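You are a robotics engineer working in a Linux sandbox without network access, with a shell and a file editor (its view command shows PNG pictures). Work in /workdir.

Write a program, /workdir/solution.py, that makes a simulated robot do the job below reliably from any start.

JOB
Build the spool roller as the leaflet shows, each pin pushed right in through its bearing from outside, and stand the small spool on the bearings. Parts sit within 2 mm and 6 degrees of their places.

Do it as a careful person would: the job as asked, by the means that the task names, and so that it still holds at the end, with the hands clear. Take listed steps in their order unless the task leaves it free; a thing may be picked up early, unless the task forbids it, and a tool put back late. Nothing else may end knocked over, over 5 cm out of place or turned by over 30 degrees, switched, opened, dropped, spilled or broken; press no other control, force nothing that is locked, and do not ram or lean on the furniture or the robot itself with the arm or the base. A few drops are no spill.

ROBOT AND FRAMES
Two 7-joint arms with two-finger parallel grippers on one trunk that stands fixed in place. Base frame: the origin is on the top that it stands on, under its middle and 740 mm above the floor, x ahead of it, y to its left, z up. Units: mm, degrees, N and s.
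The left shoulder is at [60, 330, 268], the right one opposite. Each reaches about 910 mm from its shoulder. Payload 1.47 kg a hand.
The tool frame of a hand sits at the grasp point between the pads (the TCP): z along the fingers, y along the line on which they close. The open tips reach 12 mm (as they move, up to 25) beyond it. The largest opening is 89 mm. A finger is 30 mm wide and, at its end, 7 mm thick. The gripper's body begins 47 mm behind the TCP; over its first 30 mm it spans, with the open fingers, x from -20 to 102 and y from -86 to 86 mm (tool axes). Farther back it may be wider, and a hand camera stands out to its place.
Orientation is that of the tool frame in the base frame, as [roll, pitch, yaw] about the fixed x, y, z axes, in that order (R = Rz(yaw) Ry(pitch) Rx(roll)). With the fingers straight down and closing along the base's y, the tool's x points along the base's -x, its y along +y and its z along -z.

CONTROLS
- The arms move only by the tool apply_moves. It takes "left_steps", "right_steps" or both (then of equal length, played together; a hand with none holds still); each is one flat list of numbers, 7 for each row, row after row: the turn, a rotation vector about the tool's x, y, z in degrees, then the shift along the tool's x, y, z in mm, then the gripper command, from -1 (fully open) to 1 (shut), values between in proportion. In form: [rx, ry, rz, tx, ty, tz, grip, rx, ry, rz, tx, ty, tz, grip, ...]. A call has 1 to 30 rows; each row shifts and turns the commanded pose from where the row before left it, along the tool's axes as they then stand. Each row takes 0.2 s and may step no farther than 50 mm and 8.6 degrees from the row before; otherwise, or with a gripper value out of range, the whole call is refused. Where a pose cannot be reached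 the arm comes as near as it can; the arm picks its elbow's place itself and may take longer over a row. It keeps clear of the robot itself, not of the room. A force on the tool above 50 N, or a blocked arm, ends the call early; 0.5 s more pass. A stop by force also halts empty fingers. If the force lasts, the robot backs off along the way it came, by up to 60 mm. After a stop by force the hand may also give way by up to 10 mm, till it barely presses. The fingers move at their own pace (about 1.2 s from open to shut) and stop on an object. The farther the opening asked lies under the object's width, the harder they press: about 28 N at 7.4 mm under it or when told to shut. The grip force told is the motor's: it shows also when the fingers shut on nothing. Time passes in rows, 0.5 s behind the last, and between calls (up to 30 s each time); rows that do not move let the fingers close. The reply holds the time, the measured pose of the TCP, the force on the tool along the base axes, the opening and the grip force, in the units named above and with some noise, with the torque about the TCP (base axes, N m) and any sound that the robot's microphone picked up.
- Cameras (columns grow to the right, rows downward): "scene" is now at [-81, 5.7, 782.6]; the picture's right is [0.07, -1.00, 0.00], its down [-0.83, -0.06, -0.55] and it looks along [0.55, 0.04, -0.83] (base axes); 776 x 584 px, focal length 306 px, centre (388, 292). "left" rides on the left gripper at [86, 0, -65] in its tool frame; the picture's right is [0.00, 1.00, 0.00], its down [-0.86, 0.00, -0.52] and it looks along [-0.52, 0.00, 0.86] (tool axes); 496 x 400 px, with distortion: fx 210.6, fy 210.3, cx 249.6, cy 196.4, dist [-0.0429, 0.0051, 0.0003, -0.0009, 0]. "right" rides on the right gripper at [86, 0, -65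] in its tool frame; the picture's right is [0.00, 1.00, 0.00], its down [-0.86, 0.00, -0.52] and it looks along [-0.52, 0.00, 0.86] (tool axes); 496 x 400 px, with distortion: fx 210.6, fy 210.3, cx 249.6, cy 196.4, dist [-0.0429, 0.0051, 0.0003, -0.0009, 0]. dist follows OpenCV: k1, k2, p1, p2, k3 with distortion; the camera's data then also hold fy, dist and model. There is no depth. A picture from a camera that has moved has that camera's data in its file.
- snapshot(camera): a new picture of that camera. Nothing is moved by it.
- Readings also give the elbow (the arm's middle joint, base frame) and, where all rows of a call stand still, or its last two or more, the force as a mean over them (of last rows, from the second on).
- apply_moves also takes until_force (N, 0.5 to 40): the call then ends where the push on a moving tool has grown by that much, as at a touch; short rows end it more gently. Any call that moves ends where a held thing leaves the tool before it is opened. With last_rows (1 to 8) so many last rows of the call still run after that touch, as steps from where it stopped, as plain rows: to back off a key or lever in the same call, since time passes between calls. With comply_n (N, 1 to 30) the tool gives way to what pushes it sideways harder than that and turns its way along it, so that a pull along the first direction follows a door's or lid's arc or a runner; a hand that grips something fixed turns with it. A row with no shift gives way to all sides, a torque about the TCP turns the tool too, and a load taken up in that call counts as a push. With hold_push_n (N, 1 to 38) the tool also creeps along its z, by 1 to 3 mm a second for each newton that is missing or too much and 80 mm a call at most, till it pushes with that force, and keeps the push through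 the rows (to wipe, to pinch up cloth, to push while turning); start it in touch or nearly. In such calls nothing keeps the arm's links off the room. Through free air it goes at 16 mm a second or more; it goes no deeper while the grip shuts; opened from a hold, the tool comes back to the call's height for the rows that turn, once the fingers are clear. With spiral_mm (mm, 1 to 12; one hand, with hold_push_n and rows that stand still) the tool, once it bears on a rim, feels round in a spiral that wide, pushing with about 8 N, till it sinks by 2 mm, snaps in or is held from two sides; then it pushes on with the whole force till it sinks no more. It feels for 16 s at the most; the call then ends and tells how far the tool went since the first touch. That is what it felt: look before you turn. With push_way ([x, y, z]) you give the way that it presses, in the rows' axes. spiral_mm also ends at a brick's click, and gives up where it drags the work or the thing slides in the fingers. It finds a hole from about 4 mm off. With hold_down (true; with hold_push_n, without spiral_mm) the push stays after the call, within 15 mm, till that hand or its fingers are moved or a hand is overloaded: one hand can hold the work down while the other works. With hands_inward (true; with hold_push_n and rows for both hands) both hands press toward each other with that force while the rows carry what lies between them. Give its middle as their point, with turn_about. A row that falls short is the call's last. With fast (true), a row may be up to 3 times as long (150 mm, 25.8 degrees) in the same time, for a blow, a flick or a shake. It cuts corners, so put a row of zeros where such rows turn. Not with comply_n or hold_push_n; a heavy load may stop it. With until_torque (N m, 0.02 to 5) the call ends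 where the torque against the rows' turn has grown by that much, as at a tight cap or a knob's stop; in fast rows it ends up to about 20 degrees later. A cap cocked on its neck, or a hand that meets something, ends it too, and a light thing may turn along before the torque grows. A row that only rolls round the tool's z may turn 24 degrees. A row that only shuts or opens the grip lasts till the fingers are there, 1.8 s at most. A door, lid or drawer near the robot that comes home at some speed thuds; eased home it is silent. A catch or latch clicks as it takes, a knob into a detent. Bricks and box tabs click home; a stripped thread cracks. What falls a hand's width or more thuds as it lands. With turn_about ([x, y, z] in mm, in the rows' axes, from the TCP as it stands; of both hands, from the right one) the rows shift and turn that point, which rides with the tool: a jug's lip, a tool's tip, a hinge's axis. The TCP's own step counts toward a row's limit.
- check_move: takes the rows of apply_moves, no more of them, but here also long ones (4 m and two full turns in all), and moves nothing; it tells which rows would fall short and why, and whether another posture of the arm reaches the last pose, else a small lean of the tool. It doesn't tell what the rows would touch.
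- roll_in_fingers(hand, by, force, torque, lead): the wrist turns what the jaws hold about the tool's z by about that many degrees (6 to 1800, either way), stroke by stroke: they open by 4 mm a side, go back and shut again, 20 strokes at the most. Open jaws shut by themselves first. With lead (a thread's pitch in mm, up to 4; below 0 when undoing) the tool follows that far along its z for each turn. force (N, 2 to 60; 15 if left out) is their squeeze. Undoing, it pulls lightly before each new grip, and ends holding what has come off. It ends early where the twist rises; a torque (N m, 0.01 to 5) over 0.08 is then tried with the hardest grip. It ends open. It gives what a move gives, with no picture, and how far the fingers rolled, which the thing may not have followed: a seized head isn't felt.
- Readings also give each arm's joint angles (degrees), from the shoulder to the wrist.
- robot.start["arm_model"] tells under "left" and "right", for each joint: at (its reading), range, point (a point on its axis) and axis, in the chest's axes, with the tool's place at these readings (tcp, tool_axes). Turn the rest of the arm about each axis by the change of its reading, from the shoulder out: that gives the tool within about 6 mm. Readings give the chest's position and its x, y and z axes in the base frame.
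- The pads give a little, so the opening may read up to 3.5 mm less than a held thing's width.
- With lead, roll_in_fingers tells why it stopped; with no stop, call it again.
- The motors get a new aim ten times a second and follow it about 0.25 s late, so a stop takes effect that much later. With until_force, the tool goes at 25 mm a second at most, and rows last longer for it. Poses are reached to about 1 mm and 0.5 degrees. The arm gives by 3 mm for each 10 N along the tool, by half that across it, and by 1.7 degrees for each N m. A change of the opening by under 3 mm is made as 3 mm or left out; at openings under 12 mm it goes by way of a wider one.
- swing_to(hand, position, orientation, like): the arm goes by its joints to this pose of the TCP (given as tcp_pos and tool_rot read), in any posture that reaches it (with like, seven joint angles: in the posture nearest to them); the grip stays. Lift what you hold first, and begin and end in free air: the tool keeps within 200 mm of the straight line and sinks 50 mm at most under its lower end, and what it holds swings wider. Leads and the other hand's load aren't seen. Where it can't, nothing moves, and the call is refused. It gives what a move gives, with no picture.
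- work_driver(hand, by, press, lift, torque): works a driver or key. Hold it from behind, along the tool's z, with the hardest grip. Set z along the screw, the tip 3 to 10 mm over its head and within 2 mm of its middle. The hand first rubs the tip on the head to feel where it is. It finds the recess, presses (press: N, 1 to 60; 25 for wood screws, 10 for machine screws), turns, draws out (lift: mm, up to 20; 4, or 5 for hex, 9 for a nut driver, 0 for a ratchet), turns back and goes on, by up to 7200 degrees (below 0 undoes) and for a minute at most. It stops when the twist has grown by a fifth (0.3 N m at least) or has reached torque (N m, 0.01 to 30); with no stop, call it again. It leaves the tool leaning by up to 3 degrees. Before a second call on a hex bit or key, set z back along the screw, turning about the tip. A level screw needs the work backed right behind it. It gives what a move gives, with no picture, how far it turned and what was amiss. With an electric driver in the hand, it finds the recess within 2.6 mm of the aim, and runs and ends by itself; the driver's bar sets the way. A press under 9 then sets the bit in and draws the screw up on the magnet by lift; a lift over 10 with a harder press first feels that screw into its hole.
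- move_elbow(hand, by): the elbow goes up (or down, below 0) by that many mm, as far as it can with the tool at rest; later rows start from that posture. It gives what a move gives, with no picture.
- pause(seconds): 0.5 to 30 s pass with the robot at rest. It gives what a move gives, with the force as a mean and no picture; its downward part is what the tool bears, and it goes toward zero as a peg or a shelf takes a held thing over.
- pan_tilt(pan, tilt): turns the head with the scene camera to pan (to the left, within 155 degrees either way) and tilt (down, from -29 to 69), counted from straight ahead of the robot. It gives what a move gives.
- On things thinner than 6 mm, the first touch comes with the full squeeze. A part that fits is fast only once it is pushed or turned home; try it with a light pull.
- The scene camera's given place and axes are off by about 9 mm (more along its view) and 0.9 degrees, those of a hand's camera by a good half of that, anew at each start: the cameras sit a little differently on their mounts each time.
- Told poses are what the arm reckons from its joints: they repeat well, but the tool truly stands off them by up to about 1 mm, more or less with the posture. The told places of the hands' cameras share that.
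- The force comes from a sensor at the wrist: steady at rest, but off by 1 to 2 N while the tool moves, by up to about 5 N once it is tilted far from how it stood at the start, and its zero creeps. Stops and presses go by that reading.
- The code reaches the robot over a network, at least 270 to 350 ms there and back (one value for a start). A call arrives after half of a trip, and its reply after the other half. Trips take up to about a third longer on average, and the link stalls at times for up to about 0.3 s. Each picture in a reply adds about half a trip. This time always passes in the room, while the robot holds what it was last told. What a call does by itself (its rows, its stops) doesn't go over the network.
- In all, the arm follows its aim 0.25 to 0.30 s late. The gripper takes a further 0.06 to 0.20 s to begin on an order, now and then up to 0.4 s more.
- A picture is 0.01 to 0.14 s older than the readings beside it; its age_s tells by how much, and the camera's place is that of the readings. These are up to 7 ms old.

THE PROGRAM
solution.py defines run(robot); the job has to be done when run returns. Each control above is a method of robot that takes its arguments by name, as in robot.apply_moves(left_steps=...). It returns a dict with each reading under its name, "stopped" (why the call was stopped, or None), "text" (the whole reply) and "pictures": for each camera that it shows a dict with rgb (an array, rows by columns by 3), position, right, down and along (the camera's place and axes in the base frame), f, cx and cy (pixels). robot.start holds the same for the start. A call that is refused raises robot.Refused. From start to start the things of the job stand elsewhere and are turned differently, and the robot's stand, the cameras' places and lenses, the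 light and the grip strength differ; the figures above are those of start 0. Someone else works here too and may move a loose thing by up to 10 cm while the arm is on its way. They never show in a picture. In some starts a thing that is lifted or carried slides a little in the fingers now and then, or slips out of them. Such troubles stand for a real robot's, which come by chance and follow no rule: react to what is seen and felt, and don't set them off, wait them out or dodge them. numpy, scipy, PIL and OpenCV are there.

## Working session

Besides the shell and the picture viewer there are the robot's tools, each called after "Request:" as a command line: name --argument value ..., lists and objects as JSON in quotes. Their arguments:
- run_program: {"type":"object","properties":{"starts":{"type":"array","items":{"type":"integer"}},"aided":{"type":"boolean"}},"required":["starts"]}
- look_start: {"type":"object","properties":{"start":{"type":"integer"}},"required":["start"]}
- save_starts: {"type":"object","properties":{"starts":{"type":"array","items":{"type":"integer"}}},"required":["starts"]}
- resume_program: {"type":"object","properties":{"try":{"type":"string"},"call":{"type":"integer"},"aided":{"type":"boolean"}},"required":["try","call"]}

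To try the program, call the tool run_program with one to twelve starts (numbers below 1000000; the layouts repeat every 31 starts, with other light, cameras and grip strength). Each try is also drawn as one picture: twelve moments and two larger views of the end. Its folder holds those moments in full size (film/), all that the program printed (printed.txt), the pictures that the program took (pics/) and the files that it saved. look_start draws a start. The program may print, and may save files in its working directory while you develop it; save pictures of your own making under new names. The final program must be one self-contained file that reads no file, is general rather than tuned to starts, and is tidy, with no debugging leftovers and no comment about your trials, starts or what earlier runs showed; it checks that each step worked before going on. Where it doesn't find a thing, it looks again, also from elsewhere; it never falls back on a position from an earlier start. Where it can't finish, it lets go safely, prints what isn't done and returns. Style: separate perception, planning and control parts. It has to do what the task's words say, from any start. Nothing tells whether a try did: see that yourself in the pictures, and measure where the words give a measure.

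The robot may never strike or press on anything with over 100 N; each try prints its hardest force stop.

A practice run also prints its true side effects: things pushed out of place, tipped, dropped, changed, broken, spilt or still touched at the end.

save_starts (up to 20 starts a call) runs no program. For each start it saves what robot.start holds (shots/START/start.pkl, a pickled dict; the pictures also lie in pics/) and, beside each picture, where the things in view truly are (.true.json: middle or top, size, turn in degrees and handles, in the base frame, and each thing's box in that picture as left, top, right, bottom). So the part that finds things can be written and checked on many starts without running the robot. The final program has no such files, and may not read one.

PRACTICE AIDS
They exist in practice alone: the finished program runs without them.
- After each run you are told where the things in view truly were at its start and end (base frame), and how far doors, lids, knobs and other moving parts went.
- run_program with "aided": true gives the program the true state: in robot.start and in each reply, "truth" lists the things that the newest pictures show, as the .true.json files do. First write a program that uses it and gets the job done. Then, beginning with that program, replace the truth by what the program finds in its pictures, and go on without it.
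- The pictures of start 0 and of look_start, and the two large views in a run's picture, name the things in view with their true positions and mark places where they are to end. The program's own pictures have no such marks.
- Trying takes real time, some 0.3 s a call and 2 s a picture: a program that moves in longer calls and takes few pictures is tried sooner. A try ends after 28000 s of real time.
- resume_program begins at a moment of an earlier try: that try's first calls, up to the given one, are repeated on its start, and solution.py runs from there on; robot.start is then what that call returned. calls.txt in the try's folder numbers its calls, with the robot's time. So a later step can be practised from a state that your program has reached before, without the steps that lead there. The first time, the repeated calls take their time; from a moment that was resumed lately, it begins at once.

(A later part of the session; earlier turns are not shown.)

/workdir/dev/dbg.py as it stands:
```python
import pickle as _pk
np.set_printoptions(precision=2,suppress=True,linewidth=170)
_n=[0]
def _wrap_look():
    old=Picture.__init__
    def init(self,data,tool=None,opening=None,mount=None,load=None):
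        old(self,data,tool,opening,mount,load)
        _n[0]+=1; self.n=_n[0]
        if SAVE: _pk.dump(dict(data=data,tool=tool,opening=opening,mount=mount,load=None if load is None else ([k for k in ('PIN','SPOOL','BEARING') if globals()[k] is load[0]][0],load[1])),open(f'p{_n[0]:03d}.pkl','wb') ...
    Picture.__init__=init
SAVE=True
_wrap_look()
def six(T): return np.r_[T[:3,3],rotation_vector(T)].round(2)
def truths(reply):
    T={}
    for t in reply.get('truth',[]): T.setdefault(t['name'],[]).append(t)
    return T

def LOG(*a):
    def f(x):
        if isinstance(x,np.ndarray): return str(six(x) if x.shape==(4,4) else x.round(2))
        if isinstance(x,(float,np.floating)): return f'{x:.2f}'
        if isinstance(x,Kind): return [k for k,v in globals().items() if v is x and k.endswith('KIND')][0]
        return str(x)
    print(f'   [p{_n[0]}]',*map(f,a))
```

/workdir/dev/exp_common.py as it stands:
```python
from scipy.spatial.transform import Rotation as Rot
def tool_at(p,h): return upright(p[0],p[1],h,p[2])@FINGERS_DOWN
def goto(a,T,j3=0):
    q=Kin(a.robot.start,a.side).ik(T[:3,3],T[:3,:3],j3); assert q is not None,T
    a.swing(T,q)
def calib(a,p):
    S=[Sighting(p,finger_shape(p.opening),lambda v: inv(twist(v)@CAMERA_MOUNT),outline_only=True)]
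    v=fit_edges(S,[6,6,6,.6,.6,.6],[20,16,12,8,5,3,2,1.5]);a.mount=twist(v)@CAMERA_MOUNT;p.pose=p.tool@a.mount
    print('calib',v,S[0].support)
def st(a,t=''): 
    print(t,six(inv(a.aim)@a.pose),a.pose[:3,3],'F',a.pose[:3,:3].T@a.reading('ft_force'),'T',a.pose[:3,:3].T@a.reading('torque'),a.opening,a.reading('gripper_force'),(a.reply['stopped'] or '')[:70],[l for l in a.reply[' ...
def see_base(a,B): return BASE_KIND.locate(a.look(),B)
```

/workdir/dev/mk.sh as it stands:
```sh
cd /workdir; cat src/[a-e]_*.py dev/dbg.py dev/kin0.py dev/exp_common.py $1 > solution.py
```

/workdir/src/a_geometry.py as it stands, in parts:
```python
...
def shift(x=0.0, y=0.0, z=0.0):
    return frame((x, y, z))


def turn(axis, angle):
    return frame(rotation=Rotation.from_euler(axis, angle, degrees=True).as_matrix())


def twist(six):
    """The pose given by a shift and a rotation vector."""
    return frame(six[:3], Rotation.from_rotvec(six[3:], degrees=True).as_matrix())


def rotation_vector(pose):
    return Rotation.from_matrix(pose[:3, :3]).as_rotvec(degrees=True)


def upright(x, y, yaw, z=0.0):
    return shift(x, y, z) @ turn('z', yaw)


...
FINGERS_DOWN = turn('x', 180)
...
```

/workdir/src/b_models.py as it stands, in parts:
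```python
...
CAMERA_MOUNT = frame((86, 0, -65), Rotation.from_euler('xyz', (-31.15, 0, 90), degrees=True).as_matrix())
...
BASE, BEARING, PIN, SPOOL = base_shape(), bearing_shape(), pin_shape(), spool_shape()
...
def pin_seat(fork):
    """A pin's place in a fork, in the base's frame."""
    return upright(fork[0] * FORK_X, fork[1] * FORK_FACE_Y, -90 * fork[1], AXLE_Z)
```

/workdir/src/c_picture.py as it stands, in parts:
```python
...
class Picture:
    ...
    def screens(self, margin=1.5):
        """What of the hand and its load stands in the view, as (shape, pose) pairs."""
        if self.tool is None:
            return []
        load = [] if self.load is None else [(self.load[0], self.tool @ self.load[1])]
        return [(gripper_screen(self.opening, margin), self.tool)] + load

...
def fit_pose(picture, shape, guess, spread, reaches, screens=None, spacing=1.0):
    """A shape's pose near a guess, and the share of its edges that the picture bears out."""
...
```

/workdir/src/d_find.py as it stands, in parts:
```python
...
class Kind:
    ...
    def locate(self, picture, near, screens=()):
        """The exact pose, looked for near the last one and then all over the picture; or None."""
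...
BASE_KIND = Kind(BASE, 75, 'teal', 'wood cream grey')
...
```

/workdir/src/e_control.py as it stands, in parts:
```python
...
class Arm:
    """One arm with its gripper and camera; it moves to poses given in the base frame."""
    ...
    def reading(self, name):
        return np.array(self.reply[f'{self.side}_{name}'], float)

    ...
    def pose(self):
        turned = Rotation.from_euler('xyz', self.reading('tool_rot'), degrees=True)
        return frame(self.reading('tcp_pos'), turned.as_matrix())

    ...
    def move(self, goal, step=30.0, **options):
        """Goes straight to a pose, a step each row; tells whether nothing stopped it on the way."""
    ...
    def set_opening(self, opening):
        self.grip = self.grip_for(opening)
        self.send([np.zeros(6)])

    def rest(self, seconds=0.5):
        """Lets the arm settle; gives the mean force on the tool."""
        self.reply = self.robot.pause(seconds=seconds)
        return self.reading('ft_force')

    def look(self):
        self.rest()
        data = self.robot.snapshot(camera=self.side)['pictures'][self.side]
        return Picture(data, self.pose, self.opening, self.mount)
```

Request:
resume_program --try "019_start21" --call 106 --aided true

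```text
start 21: the program ran to its end; ended at 242 s after 61 calls; force stops 0; side effects: sr pin3 is still touched; picture: runs/020_start21/film.png
truly, at the start (base frame, mm): roller base middle [513.0, -58.0, 22.0], turned 69.0 degrees; skate bearing middle [399.0, -402.0, 21.0], turned 92.0 degrees; axle pin middle [494.0, -399.0, 11.0], turned 92.0 degrees; skate bearing middle [397.0, -346.0, 21.0], turned 92.0 degrees; axle pin middle [492.0, -343.0, 11.0], turned 92.0 degrees; skate bearing middle [395.0, -290.0, 21.0], turned 92.0 degrees; axle pin middle [480.0, -287.0, 11.0], turned 92.0 degrees; skate bearing middle [393.0, -234.0, 21.0], turned 92.0 degrees; axle pin middle [478.0, -231.0, 11.0], turned 92.0 degrees; small spool middle [462.0, 244.0, 76.0], turned 111.0 degrees; leaflet middle [194.0, -47.0, 133.0], turned 96.0 degrees; roller parts tray middle [446.0, -317.0, 9.0], turned 92.0 degrees; small spool tray middle [462.0, 244.0, 8.0], turned 111.0 degrees
truly, at the end (base frame, mm): roller base middle [513.0, -58.0, 22.0], turned 69.0 degrees; skate bearing middle [519.0, -103.0, 25.0], turned 69.0 degrees; axle pin middle [494.0, -399.0, 11.0], turned 92.0 degrees; skate bearing middle [480.0, -88.0, 25.0], turned 69.0 degrees; axle pin middle [492.0, -343.0, 11.0], turned 92.0 degrees; skate bearing middle [547.0, -29.0, 25.0], turned 69.0 degrees; axle pin middle [480.0, -287.0, 11.0], turned 92.0 degrees; skate bearing middle [508.0, -14.0, 25.0], turned 69.0 degrees; axle pin middle [445.0, -76.0, 26.0], turned -111.0 degrees; small spool middle [462.0, 244.0, 76.0], turned 111.0 degrees; leaflet middle [194.0, -47.0, 133.0], turned 96.0 degrees; roller parts tray middle [446.0, -317.0, 9.0], turned 92.0 degrees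; small spool tray middle [462.0, 244.0, 8.0], turned 111.0 degrees
 [-30.6   -0.05  -0.25  -0.42  -0.14  -0.26]
-11 [-30.74  -0.27  -0.16  -0.38  -0.12  -0.2 ] F [-0.09 -0.04 -0.2 ] T [ 0.04 -0.02 -0.01] L [0. 0. 0.] [-0.19 -0.07 -0.1 ] None
-9 [-30.74  -0.27  -0.16  -0.38  -0.12  -0.2 ] F [-0.13  0.06 -0.3 ] T [ 0.01 -0.03 -0.01] L [-0.06 -0.13  0.  ] [-0.06 -0.13 -0.1 ] None
-7 [-30.74  -0.27  -0.16  -0.38  -0.12  -0.2 ] F [-0.11  0.28 -0.4 ] T [-0.02 -0.02 -0.01] L [0. 0. 0.] [-0.02 -0.22 -0.1 ] None
   [p3] BASE_KIND 0.82 0.85 [513.77 -57.86   0.7    0.13  -0.35  69.25]
   pin in seat [-30.47  -0.3   -0.1   -0.44  -0.11  -0.05]
-5 [-30.74  -0.27  -0.16  -0.38  -0.12  -0.2 ] F [ 0.15  0.16 -0.1 ] T [ 0.    0.02 -0.01] L [0. 0. 0.] [ 0.04 -0.09 -0.1 ] None
-3 [-30.74  -0.27  -0.16  -0.38  -0.12  -0.2 ] F [-0.  -0.  -0.3] T [ 0.03  0.   -0.01] L [0. 0. 0.] [-0.19 -0.07  0.  ] None
-1 [-30.74  -0.27  -0.16  -0.38  -0.12  -0.2 ] F [ 0.07 -0.19 -0.3 ] T [ 0.05  0.01 -0.01] L [0. 0. 0.] [-0.09 -0.04  0.  ] None
   [p4] BASE_KIND 0.83 0.85 [513.81 -57.87   0.7    0.13  -0.33  69.31]
   pin in seat [-30.56  -0.26  -0.13  -0.42  -0.13  -0.1 ]
1 [-30.74  -0.27  -0.16  -0.38  -0.12  -0.2 ] F [ 0.09  0.03 -0.3 ] T [ 0.02  0.02 -0.  ] L [0. 0. 0.] [-0.06 -0.13  0.  ] None
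3 [-30.74  -0.27  -0.16  -0.38  -0.12  -0.2 ] F [ 0.25  0.2  -0.3 ] T [-0.    0.03 -0.01] L [0. 0. 0.] [-0.13  0.06 -0.  ] None
5 [-30.74  -0.27  -0.16  -0.38  -0.12  -0.2 ] F [ 0.02  0.22 -0.1 ] T [-0.01  0.01 -0.01] L [0. 0. 0.] [-0.13  0.06 -0.1 ] None
   [p5] BASE_KIND 0.83 0.83 [514.17 -57.8    0.63   0.11  -0.32  69.47]
   pin in seat [-30.97  -0.28  -0.06  -0.41  -0.11  -0.27]
8 [-30.74  -0.27  -0.16  -0.38  -0.12  -0.2 ] F [ 0.06  0.13 -0.3 ] T [ 0.01 -0.01 -0.01] L [0. 0. 0.] [-0.13  0.06 -0.  ] None
11 [-30.74  -0.27  -0.16  -0.38  -0.12  -0.2 ] F [-0.13  0.06 -0.3 ] T [ 0.02 -0.02 -0.01] L [0. 0. 0.] [-0.22  0.02 -0.1 ] None
14 [-30.74  -0.27  -0.16  -0.38  -0.12  -0.2 ] F [-0.07  0.19 -0.2 ] T [ 0.01 -0.02  0.  ] L [0. 0. 0.] [-0.26  0.12 -0.  ] None
   [p6] BASE_KIND 0.81 0.82 [514.05 -57.81   0.7    0.11  -0.3   69.47]
   pin in seat [-30.88  -0.23  -0.15  -0.39  -0.12  -0.27]
17 [-30.74  -0.27  -0.16  -0.38  -0.12  -0.2 ] F [-0.19 -0.07 -0.1 ] T [ 0.04 -0.04 -0.01] L [0. 0. 0.] [0. 0. 0.] None
20 [-30.74  -0.27  -0.16  -0.38  -0.12  -0.2 ] F [-0.04  0.09 -0.2 ] T [ 0.01 -0.02  0.  ] L [0. 0. 0.] [-0.09 -0.04  0.  ] None
   [p7] BASE_KIND 0.81 0.83 [514.08 -57.81   0.68   0.08  -0.3   69.47]
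   pin in seat [-30.9   -0.24  -0.13  -0.37  -0.1   -0.27]
```

```bash
cd /workdir && head -12 runs/020_start21/printed.txt; tail -60 runs/020_start21/calls.txt | head -20
```

```text
Ldown [-0.02 -0.08  0.    0.   -0.1   0.05] [ 548.4 -113.9   37.7] F [-0.27 -0.43 -0.4 ] T [-0.06  0.03  0.  ] 0.0 22.2  []
Lin [ 0.45  0.19 -0.2  -0.1  -0.    0.05] [ 545.  -112.9   37.9] F [-0.04 -0.09 -0.2 ] T [-0.02  0.02  0.  ] 0.0 21.7  []
   [p1] BASE_KIND 0.82 0.83 [513.96 -57.82   0.71   0.1   -0.3   69.4 ]
start [-30.74  -0.27  -0.16  -0.38  -0.12  -0.2 ] F [-0.09 -0.04 -0.1 ] T [ 0.02 -0.02 -0.01] L [0. 0. 0.] [ 0.09  0.03 -0.2 ] None
-26 [-30.74  -0.27  -0.16  -0.38  -0.12  -0.2 ] F [ 0.09  0.03 -0.2 ] T [ 0.02  0.01 -0.  ] L [0. 0. 0.] [-0.07  0.19 -0.  ] None
-23 [-30.74  -0.27  -0.16  -0.38  -0.12  -0.2 ] F [-0.07  0.19 -0.1 ] T [-0.   -0.02 -0.02] L [0. 0. 0.] [-0.06 -0.13  0.1 ] None
-20 [-30.74  -0.27  -0.16  -0.38  -0.12  -0.2 ] F [ 0.09  0.03 -0.4 ] T [ 0.02  0.01 -0.01] L [0. 0. 0.] [-0.09 -0.04 -0.1 ] None
-17 [-30.74  -0.27  -0.16  -0.38  -0.12  -0.2 ] F [-0.  -0.  -0.2] T [ 0.02  0.01 -0.01] L [0. 0. 0.] [-0.09 -0.04 -0.3 ] None
-15 [-30.74  -0.27  -0.16  -0.38  -0.12  -0.2 ] F [-0.04  0.09 -0.1 ] T [ 0.03 -0.01  0.  ] L [0. 0. 0.] [-0.19 -0.07  0.  ] None
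-13 [-30.74  -0.27  -0.16  -0.38  -0.12  -0.2 ] F [ 0.02  0.22 -0.2 ] T [-0.    0.01 -0.01] L [0. 0. 0.] [-0.04  0.09 -0.1 ] None
   [p2] BASE_KIND 0.82 0.84 [513.73 -57.87   0.8    0.14  -0.32  69.47]
   pin in seat [-30.6   -0.05  -0.25  -0.42  -0.14  -0.26]
108 162.0 s swing_to
109 165.2 s apply_moves
110 167.1 s apply_moves
111 168.6 s apply_moves
112 169.9 s pause
113 170.2 s snapshot
114 172.3 s pause
115 173.9 s pause
116 175.2 s apply_moves
117 176.8 s pause
118 178.0 s apply_moves
119 179.6 s pause
120 180.9 s apply_moves
121 182.6 s pause
122 183.8 s apply_moves
123 185.4 s pause
124 186.5 s apply_moves
125 188.1 s pause
126 189.1 s apply_moves
127 190.8 s pause
```

View /workdir/runs/020_start21/film.png

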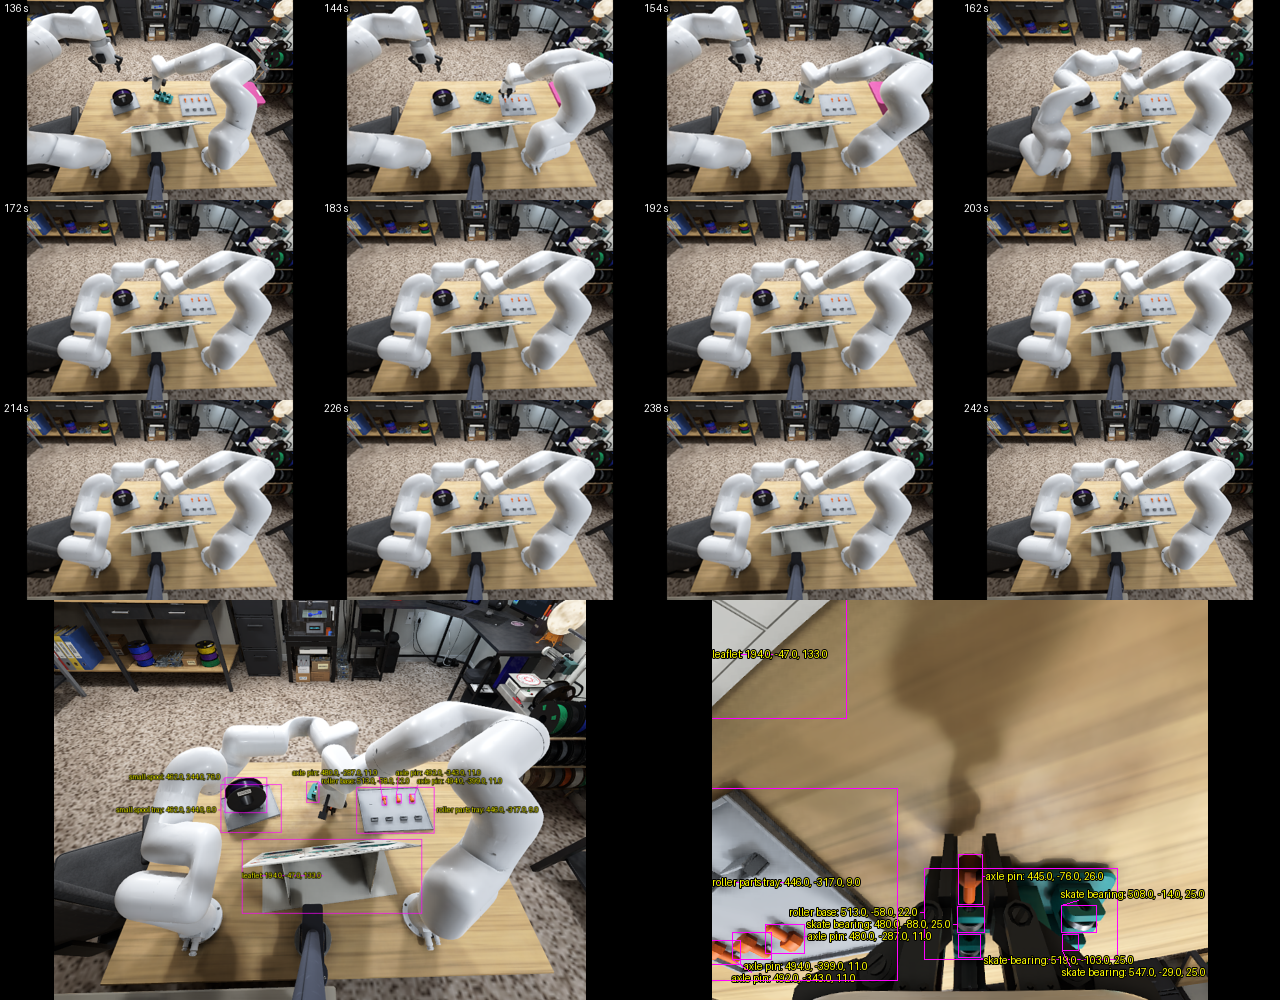

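```bash
cd /workdir && cat > dev/e9.py <<'E'
def run(robot):
    R=Arm(robot,'right');R.mount=twist(np.array([6.39,-4.65,-0.15,0.21,-0.12,0.43]))@CAMERA_MOUNT;R.grip=1
    L=Arm(robot,'left');H=shift(-17,0,19.4)@FINGERS_DOWN;fork=(-1,1)
    B=BASE_KIND.locate(R.look(),upright(513,-58,69))
    L.set_opening(78)
    def at(z): return B@shift(40,0,z)@turn('y',30)@FINGERS_DOWN@shift(0,0,-20)
    goto(L,at(90));L.move(at(19),step=8,until_force=4);st(L,'Ldown')
    L.set_opening(0);st(L,'Lgrip')
    B=BASE_KIND.locate(R.look(),B);S=B@pin_seat(fork);f0=R.rest(1)
    def log(t):
        f=R.rest(.8)-f0;print(t,six(inv(S)@R.pose@inv(H)),'F',S[:3,:3].T@f,'T',S[:3,:3].T@R.reading('torque'),R.reply['stopped']);return norm(f)
    def depth():
        b=see_base(R,B)
        if b is not None: print('   pin in seat',six(inv(b@pin_seat(fork))@R.pose@inv(H)))
    log('start')
    e=R.aim[:3,3]-R.pose[:3,3]
    for k,d in enumerate((-26,-22,-18,-15,-13,-11,-9,-7,-5,-3,-1,1,3,5)):
        R.move(shift(*e)@S@shift(d)@H,step=3)
        if k==0: print(R.reply['text'][:300])
        f=log(d)
        if d>-14: depth()
        if f>8: break
E
sh dev/mk.sh dev/e9.py
```

```text
(no output)
```

Request:
resume_program --try "010_start21" --call 106 --aided true

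```text
start 21: the program ran to its end; ended at 219 s after 46 calls; force stops 0; side effects: sr base is still touched; sr pin0 is still touched; picture: runs/021_start21/film.png
truly, at the start (base frame, mm): roller base middle [513.0, -58.0, 22.0], turned 69.0 degrees; skate bearing middle [399.0, -402.0, 21.0], turned 92.0 degrees; axle pin middle [494.0, -399.0, 11.0], turned 92.0 degrees; skate bearing middle [397.0, -346.0, 21.0], turned 92.0 degrees; axle pin middle [492.0, -343.0, 11.0], turned 92.0 degrees; skate bearing middle [395.0, -290.0, 21.0], turned 92.0 degrees; axle pin middle [480.0, -287.0, 11.0], turned 92.0 degrees; skate bearing middle [393.0, -234.0, 21.0], turned 92.0 degrees; axle pin middle [478.0, -231.0, 11.0], turned 92.0 degrees; small spool middle [462.0, 244.0, 76.0], turned 111.0 degrees; leaflet middle [194.0, -47.0, 133.0], turned 96.0 degrees; roller parts tray middle [446.0, -317.0, 9.0], turned 92.0 degrees; small spool tray middle [462.0, 244.0, 8.0], turned 111.0 degrees
truly, at the end (base frame, mm): roller base middle [519.0, -57.0, 23.0], turned 71.0 degrees; skate bearing middle [525.0, -102.0, 26.0], turned 71.0 degrees; axle pin middle [468.0, -82.0, 26.0], turned 70.0 degrees; skate bearing middle [486.0, -88.0, 26.0], turned 71.0 degrees; axle pin middle [492.0, -343.0, 11.0], turned 92.0 degrees; skate bearing middle [552.0, -27.0, 26.0], turned 71.0 degrees; axle pin middle [480.0, -287.0, 11.0], turned 92.0 degrees; skate bearing middle [512.0, -13.0, 26.0], turned 71.0 degrees; axle pin middle [478.0, -231.0, 11.0], turned 92.0 degrees; small spool middle [462.0, 244.0, 76.0], turned 111.0 degrees; roller parts tray middle [446.0, -317.0, 9.0], turned 92.0 degrees; leaflet middle [194.0, -47.0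, 133.0], turned 96.0 degrees; small spool tray middle [462.0, 244.0, 8.0], turned 111.0 degrees
1 -10.7  37. ] F [ 0.01  0.34 -0.46] T [-0.09  0.04  0.07] 66.0 27.7  []
   [p2] BASE_KIND 0.73 0.92 [512.87 -57.2    0.47   0.2   -0.04  69.21]
start [-29.34  -1.78  -0.89  -0.24  -0.23  -0.11] F [-0.3  -0.33  0.  ] T [-0.   -0.02 -0.01] None
time_s: 174.3
left_tcp_pos: [531.0, -10.8, 37.0]
left_tool_rot: [-180.0, 29.8, 69.2]
left_ft_force: [-0.2, 0.1, 0.4]
left_torque: [0.01, -0.13, 0.02]
left_opening: 66.0
left_gripper_force: 27.7
left_joint angles: [25.6, 35.6, 2.2, 103.7, 41.7, 45.4, 65.3]
left_elbow: [251.0, 236.0, 475.9]
right_tcp_
-26 [-26.31   0.11  -0.04   0.26  -0.03  -0.11] F [-0.23 -0.52  0.  ] T [ 0.04 -0.02 -0.02] None
-22 [-21.92   0.38   0.07   0.26  -0.03  -0.11] F [-0.17 -0.39 -0.1 ] T [ 0.   -0.01 -0.01] None
-18 [-18.7    0.57   0.24   0.06   0.07   0.19] F [-0.23 -2.77 -1.29] T [-0.01 -0.   -0.1 ] None
-15 [-15.81   1.13  -0.35   0.06   0.07   0.19] F [-1.22 -2.71 -1.2 ] T [-0.04 -0.01 -0.09] None
-13 [-12.85   0.62  -0.04   0.06   0.07   0.09] F [-0.87 -3.33 -0.69] T [ 0.    0.02 -0.09] None
   [p3] BASE_KIND 0.75 0.90 [513.06 -56.78   0.61   0.3    0.02  69.28]
   pin in seat [-12.98   0.25  -0.27   0.06  -0.05   0.12]
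-11 [-11.8    0.44  -0.44   0.16   0.07   0.19] F [-1.4  -2.78 -0.7 ] T [-0.01  0.04 -0.07] None
   [p4] BASE_KIND 0.77 0.90 [513.14 -57.     0.3    0.31  -0.05  69.35]
   pin in seat [-12.11   0.3   -0.29   0.1   -0.02   0.05]
-9 [-10.19   0.72  -0.34   0.06   0.07   0.29] F [-2.82 -3.    0.  ] T [ 0.02  0.06 -0.04] None
   [p5] BASE_KIND 0.72 0.90 [514.58 -57.02   0.54   0.21  -0.06  69.75]
   pin in seat [-12.1    0.38  -0.39   0.04   0.07  -0.25]
-7 [-9.16  0.96 -0.19  0.06  0.27  0.39] F [-4.55 -2.37 -0.7 ] T [-0.04  0.05 -0.07] None
   [p6] BASE_KIND 0.77 0.90 [515.55 -56.97   0.58   0.16  -0.09  69.96]
   pin in seat [-12.08   0.38  -0.25   0.05   0.33  -0.36]
-5 [-8.32  1.31  0.01  0.06  0.27  0.49] F [-5.39 -2.69 -0.81] T [-0.03  0.07 -0.07] None
   [p7] BASE_KIND 0.75 0.90 [516.49 -56.71   0.92   0.14  -0.23  70.21]
   pin in seat [-12.07   0.44  -0.25  -0.05   0.41  -0.52]
-3 [-7.41  1.47 -0.19  0.06  0.27  0.59] F [-6.92 -2.62  0.79] T [-0.    0.09 -0.06] None
   [p8] BASE_KIND 0.75 0.90 [517.17 -56.8    0.89   0.14  -0.21  70.44]
   pin in seat [-12.05   0.48  -0.44  -0.04   0.41  -0.64]
-1 [-5.84  1.75 -0.52  0.06  0.37  0.59] F [-8.62 -2.94  2.09] T [-0.01  0.12 -0.07] None
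   [p9] BASE_KIND 0.77 0.90 [518.71 -56.72   0.76   0.15  -0.36  70.73]
   pin in seat [-12.     0.54  -0.49  -0.15   0.58  -0.93]
```

```bash
cd /workdir && cat runs/021*/printed.txt
```

```text
   [p1] BASE_KIND 0.72 0.92 [513.08 -57.58   0.02   0.06   0.15  69.27]
Ldown [-0.49 -0.08 -0.33  0.03  0.09  0.12] [530.7 -11.   36.8] F [ 0.39 -0.34 -0.57] T [-0.05 -0.06  0.  ] 78.0 0.0  []
Lgrip [-0.22  0.18 -0.72 -0.02  0.19  0.21] [531.1 -10.7  37. ] F [ 0.01  0.34 -0.46] T [-0.09  0.04  0.07] 66.0 27.7  []
   [p2] BASE_KIND 0.73 0.92 [512.87 -57.2    0.47   0.2   -0.04  69.21]
start [-29.34  -1.78  -0.89  -0.24  -0.23  -0.11] F [-0.3  -0.33  0.  ] T [-0.   -0.02 -0.01] None
time_s: 174.3
left_tcp_pos: [531.0, -10.8, 37.0]
left_tool_rot: [-180.0, 29.8, 69.2]
left_ft_force: [-0.2, 0.1, 0.4]
left_torque: [0.01, -0.13, 0.02]
left_opening: 66.0
left_gripper_force: 27.7
left_joint angles: [25.6, 35.6, 2.2, 103.7, 41.7, 45.4, 65.3]
left_elbow: [251.0, 236.0, 475.9]
right_tcp_
-26 [-26.31   0.11  -0.04   0.26  -0.03  -0.11] F [-0.23 -0.52  0.  ] T [ 0.04 -0.02 -0.02] None
-22 [-21.92   0.38   0.07   0.26  -0.03  -0.11] F [-0.17 -0.39 -0.1 ] T [ 0.   -0.01 -0.01] None
-18 [-18.7    0.57   0.24   0.06   0.07   0.19] F [-0.23 -2.77 -1.29] T [-0.01 -0.   -0.1 ] None
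-15 [-15.81   1.13  -0.35   0.06   0.07   0.19] F [-1.22 -2.71 -1.2 ] T [-0.04 -0.01 -0.09] None
-13 [-12.85   0.62  -0.04   0.06   0.07   0.09] F [-0.87 -3.33 -0.69] T [ 0.    0.02 -0.09] None
   [p3] BASE_KIND 0.75 0.90 [513.06 -56.78   0.61   0.3    0.02  69.28]
   pin in seat [-12.98   0.25  -0.27   0.06  -0.05   0.12]
-11 [-11.8    0.44  -0.44   0.16   0.07   0.19] F [-1.4  -2.78 -0.7 ] T [-0.01  0.04 -0.07] None
   [p4] BASE_KIND 0.77 0.90 [513.14 -57.     0.3    0.31  -0.05  69.35]
   pin in seat [-12.11   0.3   -0.29   0.1   -0.02   0.05]
-9 [-10.19   0.72  -0.34   0.06   0.07   0.29] F [-2.82 -3.    0.  ] T [ 0.02  0.06 -0.04] None
   [p5] BASE_KIND 0.72 0.90 [514.58 -57.02   0.54   0.21  -0.06  69.75]
   pin in seat [-12.1    0.38  -0.39   0.04   0.07  -0.25]
-7 [-9.16  0.96 -0.19  0.06  0.27  0.39] F [-4.55 -2.37 -0.7 ] T [-0.04  0.05 -0.07] None
   [p6] BASE_KIND 0.77 0.90 [515.55 -56.97   0.58   0.16  -0.09  69.96]
   pin in seat [-12.08   0.38  -0.25   0.05   0.33  -0.36]
-5 [-8.32  1.31  0.01  0.06  0.27  0.49] F [-5.39 -2.69 -0.81] T [-0.03  0.07 -0.07] None
   [p7] BASE_KIND 0.75 0.90 [516.49 -56.71   0.92   0.14  -0.23  70.21]
   pin in seat [-12.07   0.44  -0.25  -0.05   0.41  -0.52]
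-3 [-7.41  1.47 -0.19  0.06  0.27  0.59] F [-6.92 -2.62  0.79] T [-0.    0.09 -0.06] None
   [p8] BASE_KIND 0.75 0.90 [517.17 -56.8    0.89   0.14  -0.21  70.44]
   pin in seat [-12.05   0.48  -0.44  -0.04   0.41  -0.64]
-1 [-5.84  1.75 -0.52  0.06  0.37  0.59] F [-8.62 -2.94  2.09] T [-0.01  0.12 -0.07] None
   [p9] BASE_KIND 0.77 0.90 [518.71 -56.72   0.76   0.15  -0.36  70.73]
   pin in seat [-12.     0.54  -0.49  -0.15   0.58  -0.93]
```

```bash
cd /workdir && cat dev/e6.py; python3 - <<'E'
import cv2,numpy as np
ims=[cv2.imread(f'/workdir/runs/{r:03d}_start21/film.png')[600:] for r in (13,15,16)]
cv2.imwrite('/workdir/pics/m.png',cv2.resize(np.vstack(ims),None,fx=1.4,fy=1.4))
E
```

```text
def run(robot):
    R=Arm(robot,'left');L=Arm(robot,'right');R.grip=L.grip=1
    B=upright(526,-61,72)
    for n in (18,21,24,27,30,33,36,38,38):
        R.send([np.zeros(6)]*10,hold_push_n=n,push_way=list(map(float,R.pose[:3,:3].T@B[:3,:3]@[0,-1,0])),hold_down=True)
        L.reply=R.reply;f=R.reading('ft_force')
        r=(inv(B)@R.pose@shift(-15,0,18));l=(inv(B)@L.pose@shift(-15,0,18))
        print(n,'gap',round(r[1,3]-l[1,3]-80,1),r[:3,3],l[:3,3],'FR',B[:3,:3].T@f,'FL',B[:3,:3].T@L.reading('ft_force'),R.reply['stopped'],R.reply['text'].split('\n')[0][:150])
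    R.aim=R.pose
    R.move(shift(*B[:3,:3]@[0,25,0])@R.aim,step=5);R.move(shift(z=50)@R.aim)
```

View /workdir/pics/m.png

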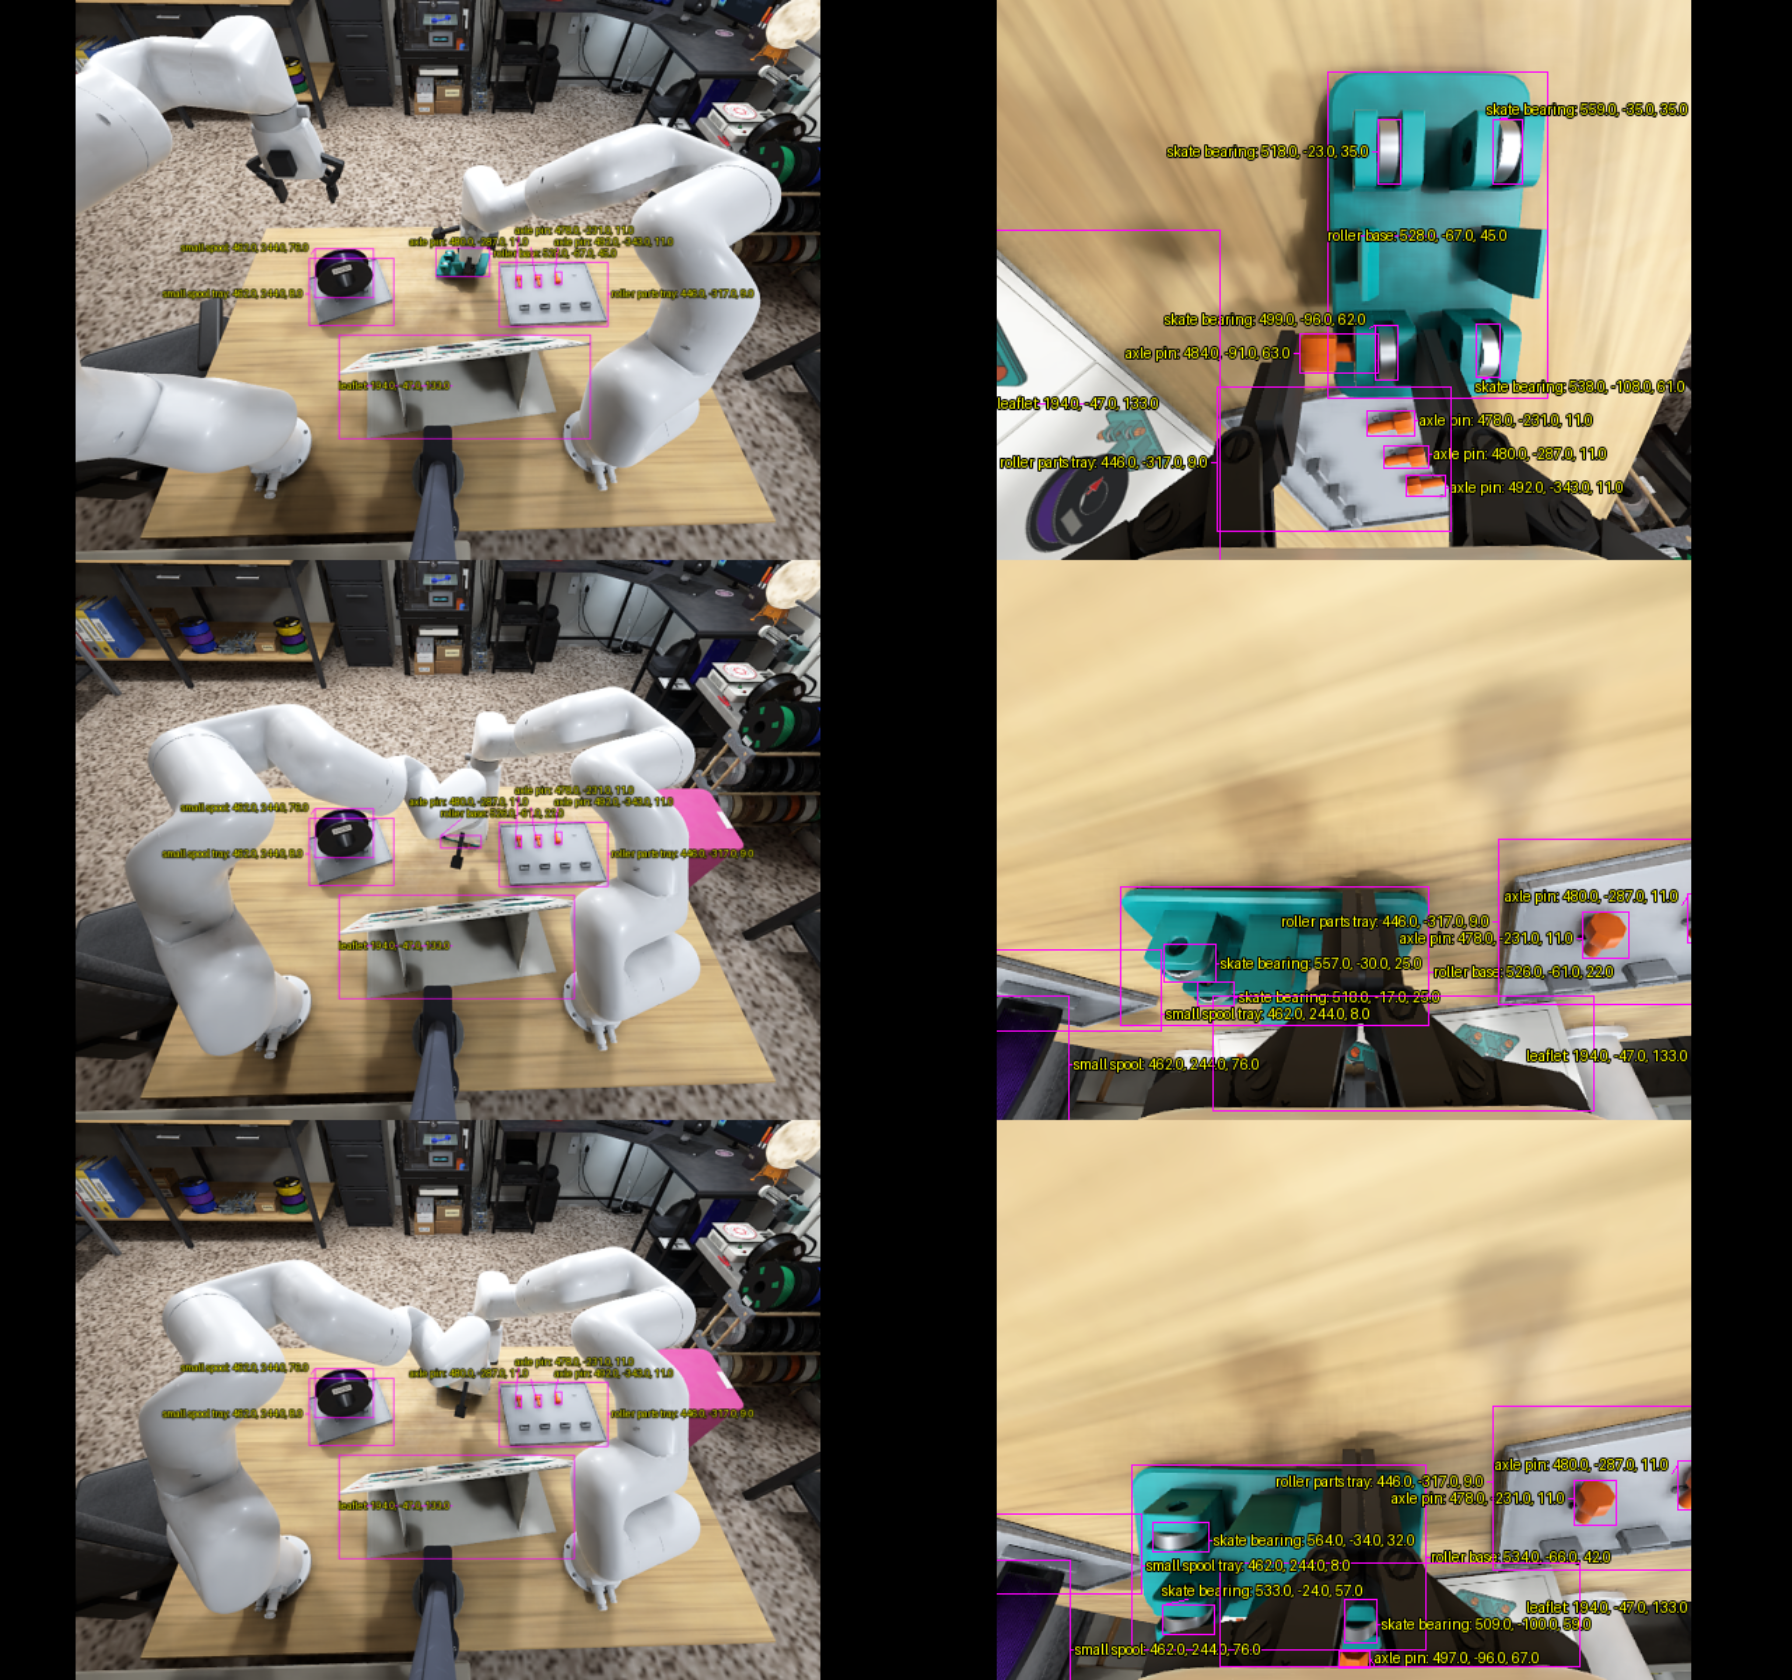

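```bash
cd /workdir && tail -2 runs/021*/calls.txt; cat > dev/e10.py <<'E'
def run(robot):
    R=Arm(robot,'right');R.mount=twist(np.array([6.39,-4.65,-0.15,0.21,-0.12,0.43]))@CAMERA_MOUNT;R.grip=1
    H=shift(-17,0,19.4)@FINGERS_DOWN;fork=(-1,1)
    B=upright(518.7,-56.7,70.7);f0=np.zeros(3)
    for k in range(22):
        p=R.look();f=R.rest(.6)
        B,s=fit_pose(p,BASE,B,(5,5,3,2,2,3),(5,3,2,2,1.5),spacing=1.5)
        S=B@pin_seat(fork);E=inv(S)@R.pose@inv(H);F=S[:3,:3].T@f
        Q,s2=fit_pose(p,PIN,p.tool@inv(H),[3,.3,.3,0,3,1],[5,3,2,1.5],screens=p.screens(.3)+[(BASE,B)],spacing=.7)
        print(p.n,'pin',six(E),'F',F,'T',S[:3,:3].T@R.reading('torque'),'B',six(B),round(s,2),'slip',six(H@inv(p.tool)@Q)[[0,2,4]],[l for l in R.reply['text'].split('\n') if 'ound' in l])
        if F[0]<-40: break
        r=rotation_vector(E)
        now=R.pose@inv(H)@shift(12)
        new=now@twist(np.r_[3,0.35*F[1],0.25*F[2],0,-r[1],-r[2]])
        R.move(new@inv(now)@R.aim,step=3)
        if R.reply['stopped'] or 'click' in R.reply['text']: print(R.reply['text'][:200],R.reply['text'][-200:])
E
sh dev/mk.sh dev/e10.py
```

```text
151 218.0 s pause
152 218.3 s snapshot
```

Request:
resume_program --try "021_start21" --call 152 --aided true

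```text
start 21: the program ran to its end; ended at 317 s after 88 calls; force stops 0; side effects: sr base is still touched; sr pin0 is still touched; picture: runs/022_start21/film.png
truly, at the start (base frame, mm): roller base middle [513.0, -58.0, 22.0], turned 69.0 degrees; skate bearing middle [399.0, -402.0, 21.0], turned 92.0 degrees; axle pin middle [494.0, -399.0, 11.0], turned 92.0 degrees; skate bearing middle [397.0, -346.0, 21.0], turned 92.0 degrees; axle pin middle [492.0, -343.0, 11.0], turned 92.0 degrees; skate bearing middle [395.0, -290.0, 21.0], turned 92.0 degrees; axle pin middle [480.0, -287.0, 11.0], turned 92.0 degrees; skate bearing middle [393.0, -234.0, 21.0], turned 92.0 degrees; axle pin middle [478.0, -231.0, 11.0], turned 92.0 degrees; small spool middle [462.0, 244.0, 76.0], turned 111.0 degrees; leaflet middle [194.0, -47.0, 133.0], turned 96.0 degrees; roller parts tray middle [446.0, -317.0, 9.0], turned 92.0 degrees; small spool tray middle [462.0, 244.0, 8.0], turned 111.0 degrees
truly, at the end (base frame, mm): roller base middle [545.0, -56.0, 25.0], turned 108.0 degrees; skate bearing middle [578.0, -87.0, 28.0], turned 107.0 degrees; axle pin middle [523.0, -105.0, 26.0], turned 103.0 degrees; skate bearing middle [538.0, -101.0, 27.0], turned 108.0 degrees; axle pin middle [492.0, -343.0, 11.0], turned 92.0 degrees; skate bearing middle [552.0, -12.0, 29.0], turned 108.0 degrees; axle pin middle [480.0, -287.0, 11.0], turned 92.0 degrees; skate bearing middle [513.0, -25.0, 27.0], turned 106.0 degrees; axle pin middle [478.0, -231.0, 11.0], turned 92.0 degrees; small spool middle [462.0, 244.0, 76.0], turned 111.0 degrees; roller parts tray middle [446.0, -317.0, 9.0], turned 92.0 degrees; small spool tray middle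 [462.0, 244.0, 8.0], turned 111.0 degrees; leaflet middle [194.0, -47.0, 133.0], turned 96.0 degrees
[531.95 -58.25   5.    -0.22  -3.5   76.27] 0.73 slip [-0.44  0.08  0.65] []
11 pin [-8.76  0.91 -1.78 -2.43 -0.14 -3.95] F [-16.36  -1.78  -0.03] T [-0.01  0.3  -0.06] B [532.77 -58.83   4.08  -0.38  -3.13  79.97] 0.7 slip [-0.76  0.1  -0.42] []
12 pin [-8.28  0.68 -2.16 -2.76  0.35 -2.88] F [-15.6   -2.26  -1.01] T [-0.04  0.3  -0.1 ] B [534.06 -59.72   4.18  -0.54  -3.16  82.6 ] 0.73 slip [-1.2   0.06 -1.47] []
13 pin [-8.24  0.66 -2.28 -2.08  0.07 -2.42] F [-16.06  -3.22   0.73] T [-0.04  0.25 -0.13] B [535.55 -60.24   3.84  -0.75  -2.9   84.93] 0.72 slip [-1.34  0.03 -1.24] []
14 pin [-8.12  0.65 -2.26 -2.15  0.27 -2.42] F [-15.29  -3.35  -0.44] T [-0.05  0.29 -0.11] B [537.15 -61.31   3.6   -1.11  -2.96  87.23] 0.73 slip [-1.4   0.04 -1.48] []
15 pin [-8.09  0.65 -2.32 -1.92  0.08 -2.42] F [-14.73  -3.71  -0.64] T [-0.01  0.28 -0.1 ] B [538.52 -62.29   3.53  -1.25  -2.98  89.62] 0.72 slip [-1.4   0.06 -1.71] []
16 pin [-8.    0.71 -2.1  -1.7   0.34 -2.87] F [-14.08  -4.76  -1.27] T [-0.04  0.32 -0.12] B [539.27 -62.89   3.07  -1.57  -2.72  92.27] 0.72 slip [-1.37  0.05 -2.21] []
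time_s: 290.2
left_tcp_pos: [538.0, -4.1, 40.1]
left_tool_rot: [-180.0, 29.7, 69.7]
left_ft_force: [1.4, 2.3, -0.5]
left_torque: [-0.03, 0.02, 0.01]
left_opening: 55.9
left_gripper_force: 27.1
left_jo 8.0]
chest axes: [[1.0, 0.0, 0.0], [0.0, 1.0, 0.0], [0.0, 0.0, 1.0]]
head pan, tilt: [-1.0, 53.2]
stopped in row 2 (left hand): the held thing left the tool; the commanded pose is now the measured one
17 pin [ 0.05 -3.03 -1.34 -1.98  0.62  1.  ] F [-0.86 -0.58 -0.54] T [-0.02  0.01  0.13] B [539.84 -63.81   4.25  -2.14  -3.41  92.19] 0.27 slip [-1.56  0.03  0.12] []
18 pin [ 0.72 -2.41 -0.94 -3.    0.32 -0.04] F [-2.9  -0.98 -0.69] T [0.06 0.1  0.37] B [539.94 -62.88   3.94  -1.5   -4.17  92.85] 0.25 slip [-1.32  0.03  0.09] []
19 pin [ 2.69 -2.25 -0.32 -4.01 -0.9   0.18] F [-4.1   0.18 -0.14] T [-0.    0.12  0.38] B [539.47 -62.72   2.7    0.35  -3.88  92.65] 0.28 slip [-1.33  0.05  0.66] []
20 pin [ 5.56 -2.    1.7  -4.83  0.26  0.51] F [-5.93 -0.08 -0.19] T [0.05 0.13 0.38] B [539.83 -62.57   1.68   0.42  -4.97  92.32] 0.26 slip [-1.76  0.04 -0.41] []
21 pin [ 7.29 -2.18  2.3  -4.54  0.03  0.3 ] F [-8.42 -0.46  2.62] T [0.01 0.13 0.38] B [539.66 -62.09   0.91   0.65  -4.71  91.93] 0.27 slip [-0.2   0.12  5.74] []
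22 pin [10.7  -3.43  1.02 -3.49  0.51  0.53] F [-8.36  0.18  0.86] T [0.02 0.13 0.39] B [539.48 -61.92   1.12  -0.8   -4.21  91.69] 0.27 slip [-0.01  0.15  7.57] []
```

```bash
cd /workdir && cat runs/022*/printed.txt
```

```text
1 pin [-11.99   0.56  -0.46  -0.18   0.6   -0.94] F [-8.41 -2.29  1.63] T [-0.01  0.11 -0.07] B [518.6  -56.72   0.86   0.14  -0.39  70.74] 0.76 slip [ 0.2  -0.01  0.46] []
2 pin [-11.96   0.31  -0.51  -0.22   0.82  -0.46] F [-9.66 -1.39  0.86] T [-0.01  0.14 -0.06] B [519.97 -57.33   1.41  -0.02  -0.57  71.16] 0.76 slip [ 0.17 -0.01  0.22] []
3 pin [-11.56   0.26  -0.81  -0.7   -0.05  -0.34] F [-11.74  -1.39   2.11] T [ 0.03  0.13 -0.04] B [521.04 -57.27   1.46   0.11  -0.97  71.44] 0.74 slip [ 0.14 -0.02  0.4 ] []
4 pin [-10.46   0.26  -0.86  -1.07   0.43  -0.23] F [-12.83  -0.9    1.48] T [ 0.01  0.16 -0.02] B [522.44 -57.86   2.52   0.1   -1.47  71.92] 0.73 slip [0.1  0.01 0.01] []
5 pin [-10.26   0.36  -0.9   -1.23   0.42  -0.46] F [-14.55  -0.29   1.94] T [-0.    0.18  0.01] B [523.53 -58.04   2.84   0.1   -1.81  72.36] 0.76 slip [-0.   -0.   -0.05] []
6 pin [-10.28   0.13  -1.06  -1.42   0.09  -0.28] F [-15.55   0.24   0.42] T [0.03 0.26 0.  ] B [525.48 -58.07   3.2    0.07  -2.24  72.89] 0.72 slip [ 0.02 -0.01 -0.25] []
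7 pin [-10.09   0.2   -1.17  -2.09   0.2   -0.33] F [-17.41  -0.6    1.85] T [ 0.04  0.2  -0.03] B [526.73 -57.82   3.71  -0.01  -2.52  73.24] 0.74 slip [-0.07 -0.02 -0.33] []
8 pin [-9.84  0.2  -1.13 -2.62  0.83 -0.57] F [-18.31   0.04   0.82] T [ 0.05  0.33 -0.  ] B [528.93 -58.25   4.44  -0.18  -3.23  73.88] 0.72 slip [-0.19  0.   -1.37] []
9 pin [-9.71  0.42 -1.49 -2.36 -0.   -2.08] F [-17.67   0.06  -0.11] T [ 0.    0.28 -0.02] B [530.51 -58.14   4.52  -0.13  -3.23  75.8 ] 0.73 slip [-0.38  0.01 -1.43] []
10 pin [-9.19  0.   -1.77 -2.54  0.16 -0.35] F [-19.12   0.11   1.52] T [ 0.03  0.31 -0.03] B [531.95 -58.25   5.    -0.22  -3.5   76.27] 0.73 slip [-0.44  0.08  0.65] []
11 pin [-8.76  0.91 -1.78 -2.43 -0.14 -3.95] F [-16.36  -1.78  -0.03] T [-0.01  0.3  -0.06] B [532.77 -58.83   4.08  -0.38  -3.13  79.97] 0.7 slip [-0.76  0.1  -0.42] []
12 pin [-8.28  0.68 -2.16 -2.76  0.35 -2.88] F [-15.6   -2.26  -1.01] T [-0.04  0.3  -0.1 ] B [534.06 -59.72   4.18  -0.54  -3.16  82.6 ] 0.73 slip [-1.2   0.06 -1.47] []
13 pin [-8.24  0.66 -2.28 -2.08  0.07 -2.42] F [-16.06  -3.22   0.73] T [-0.04  0.25 -0.13] B [535.55 -60.24   3.84  -0.75  -2.9   84.93] 0.72 slip [-1.34  0.03 -1.24] []
14 pin [-8.12  0.65 -2.26 -2.15  0.27 -2.42] F [-15.29  -3.35  -0.44] T [-0.05  0.29 -0.11] B [537.15 -61.31   3.6   -1.11  -2.96  87.23] 0.73 slip [-1.4   0.04 -1.48] []
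15 pin [-8.09  0.65 -2.32 -1.92  0.08 -2.42] F [-14.73  -3.71  -0.64] T [-0.01  0.28 -0.1 ] B [538.52 -62.29   3.53  -1.25  -2.98  89.62] 0.72 slip [-1.4   0.06 -1.71] []
16 pin [-8.    0.71 -2.1  -1.7   0.34 -2.87] F [-14.08  -4.76  -1.27] T [-0.04  0.32 -0.12] B [539.27 -62.89   3.07  -1.57  -2.72  92.27] 0.72 slip [-1.37  0.05 -2.21] []
time_s: 290.2
left_tcp_pos: [538.0, -4.1, 40.1]
left_tool_rot: [-180.0, 29.7, 69.7]
left_ft_force: [1.4, 2.3, -0.5]
left_torque: [-0.03, 0.02, 0.01]
left_opening: 55.9
left_gripper_force: 27.1
left_jo 8.0]
chest axes: [[1.0, 0.0, 0.0], [0.0, 1.0, 0.0], [0.0, 0.0, 1.0]]
head pan, tilt: [-1.0, 53.2]
stopped in row 2 (left hand): the held thing left the tool; the commanded pose is now the measured one
17 pin [ 0.05 -3.03 -1.34 -1.98  0.62  1.  ] F [-0.86 -0.58 -0.54] T [-0.02  0.01  0.13] B [539.84 -63.81   4.25  -2.14  -3.41  92.19] 0.27 slip [-1.56  0.03  0.12] []
18 pin [ 0.72 -2.41 -0.94 -3.    0.32 -0.04] F [-2.9  -0.98 -0.69] T [0.06 0.1  0.37] B [539.94 -62.88   3.94  -1.5   -4.17  92.85] 0.25 slip [-1.32  0.03  0.09] []
19 pin [ 2.69 -2.25 -0.32 -4.01 -0.9   0.18] F [-4.1   0.18 -0.14] T [-0.    0.12  0.38] B [539.47 -62.72   2.7    0.35  -3.88  92.65] 0.28 slip [-1.33  0.05  0.66] []
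20 pin [ 5.56 -2.    1.7  -4.83  0.26  0.51] F [-5.93 -0.08 -0.19] T [0.05 0.13 0.38] B [539.83 -62.57   1.68   0.42  -4.97  92.32] 0.26 slip [-1.76  0.04 -0.41] []
21 pin [ 7.29 -2.18  2.3  -4.54  0.03  0.3 ] F [-8.42 -0.46  2.62] T [0.01 0.13 0.38] B [539.66 -62.09   0.91   0.65  -4.71  91.93] 0.27 slip [-0.2   0.12  5.74] []
22 pin [10.7  -3.43  1.02 -3.49  0.51  0.53] F [-8.36  0.18  0.86] T [0.02 0.13 0.39] B [539.48 -61.92   1.12  -0.8   -4.21  91.69] 0.27 slip [-0.01  0.15  7.57] []
```

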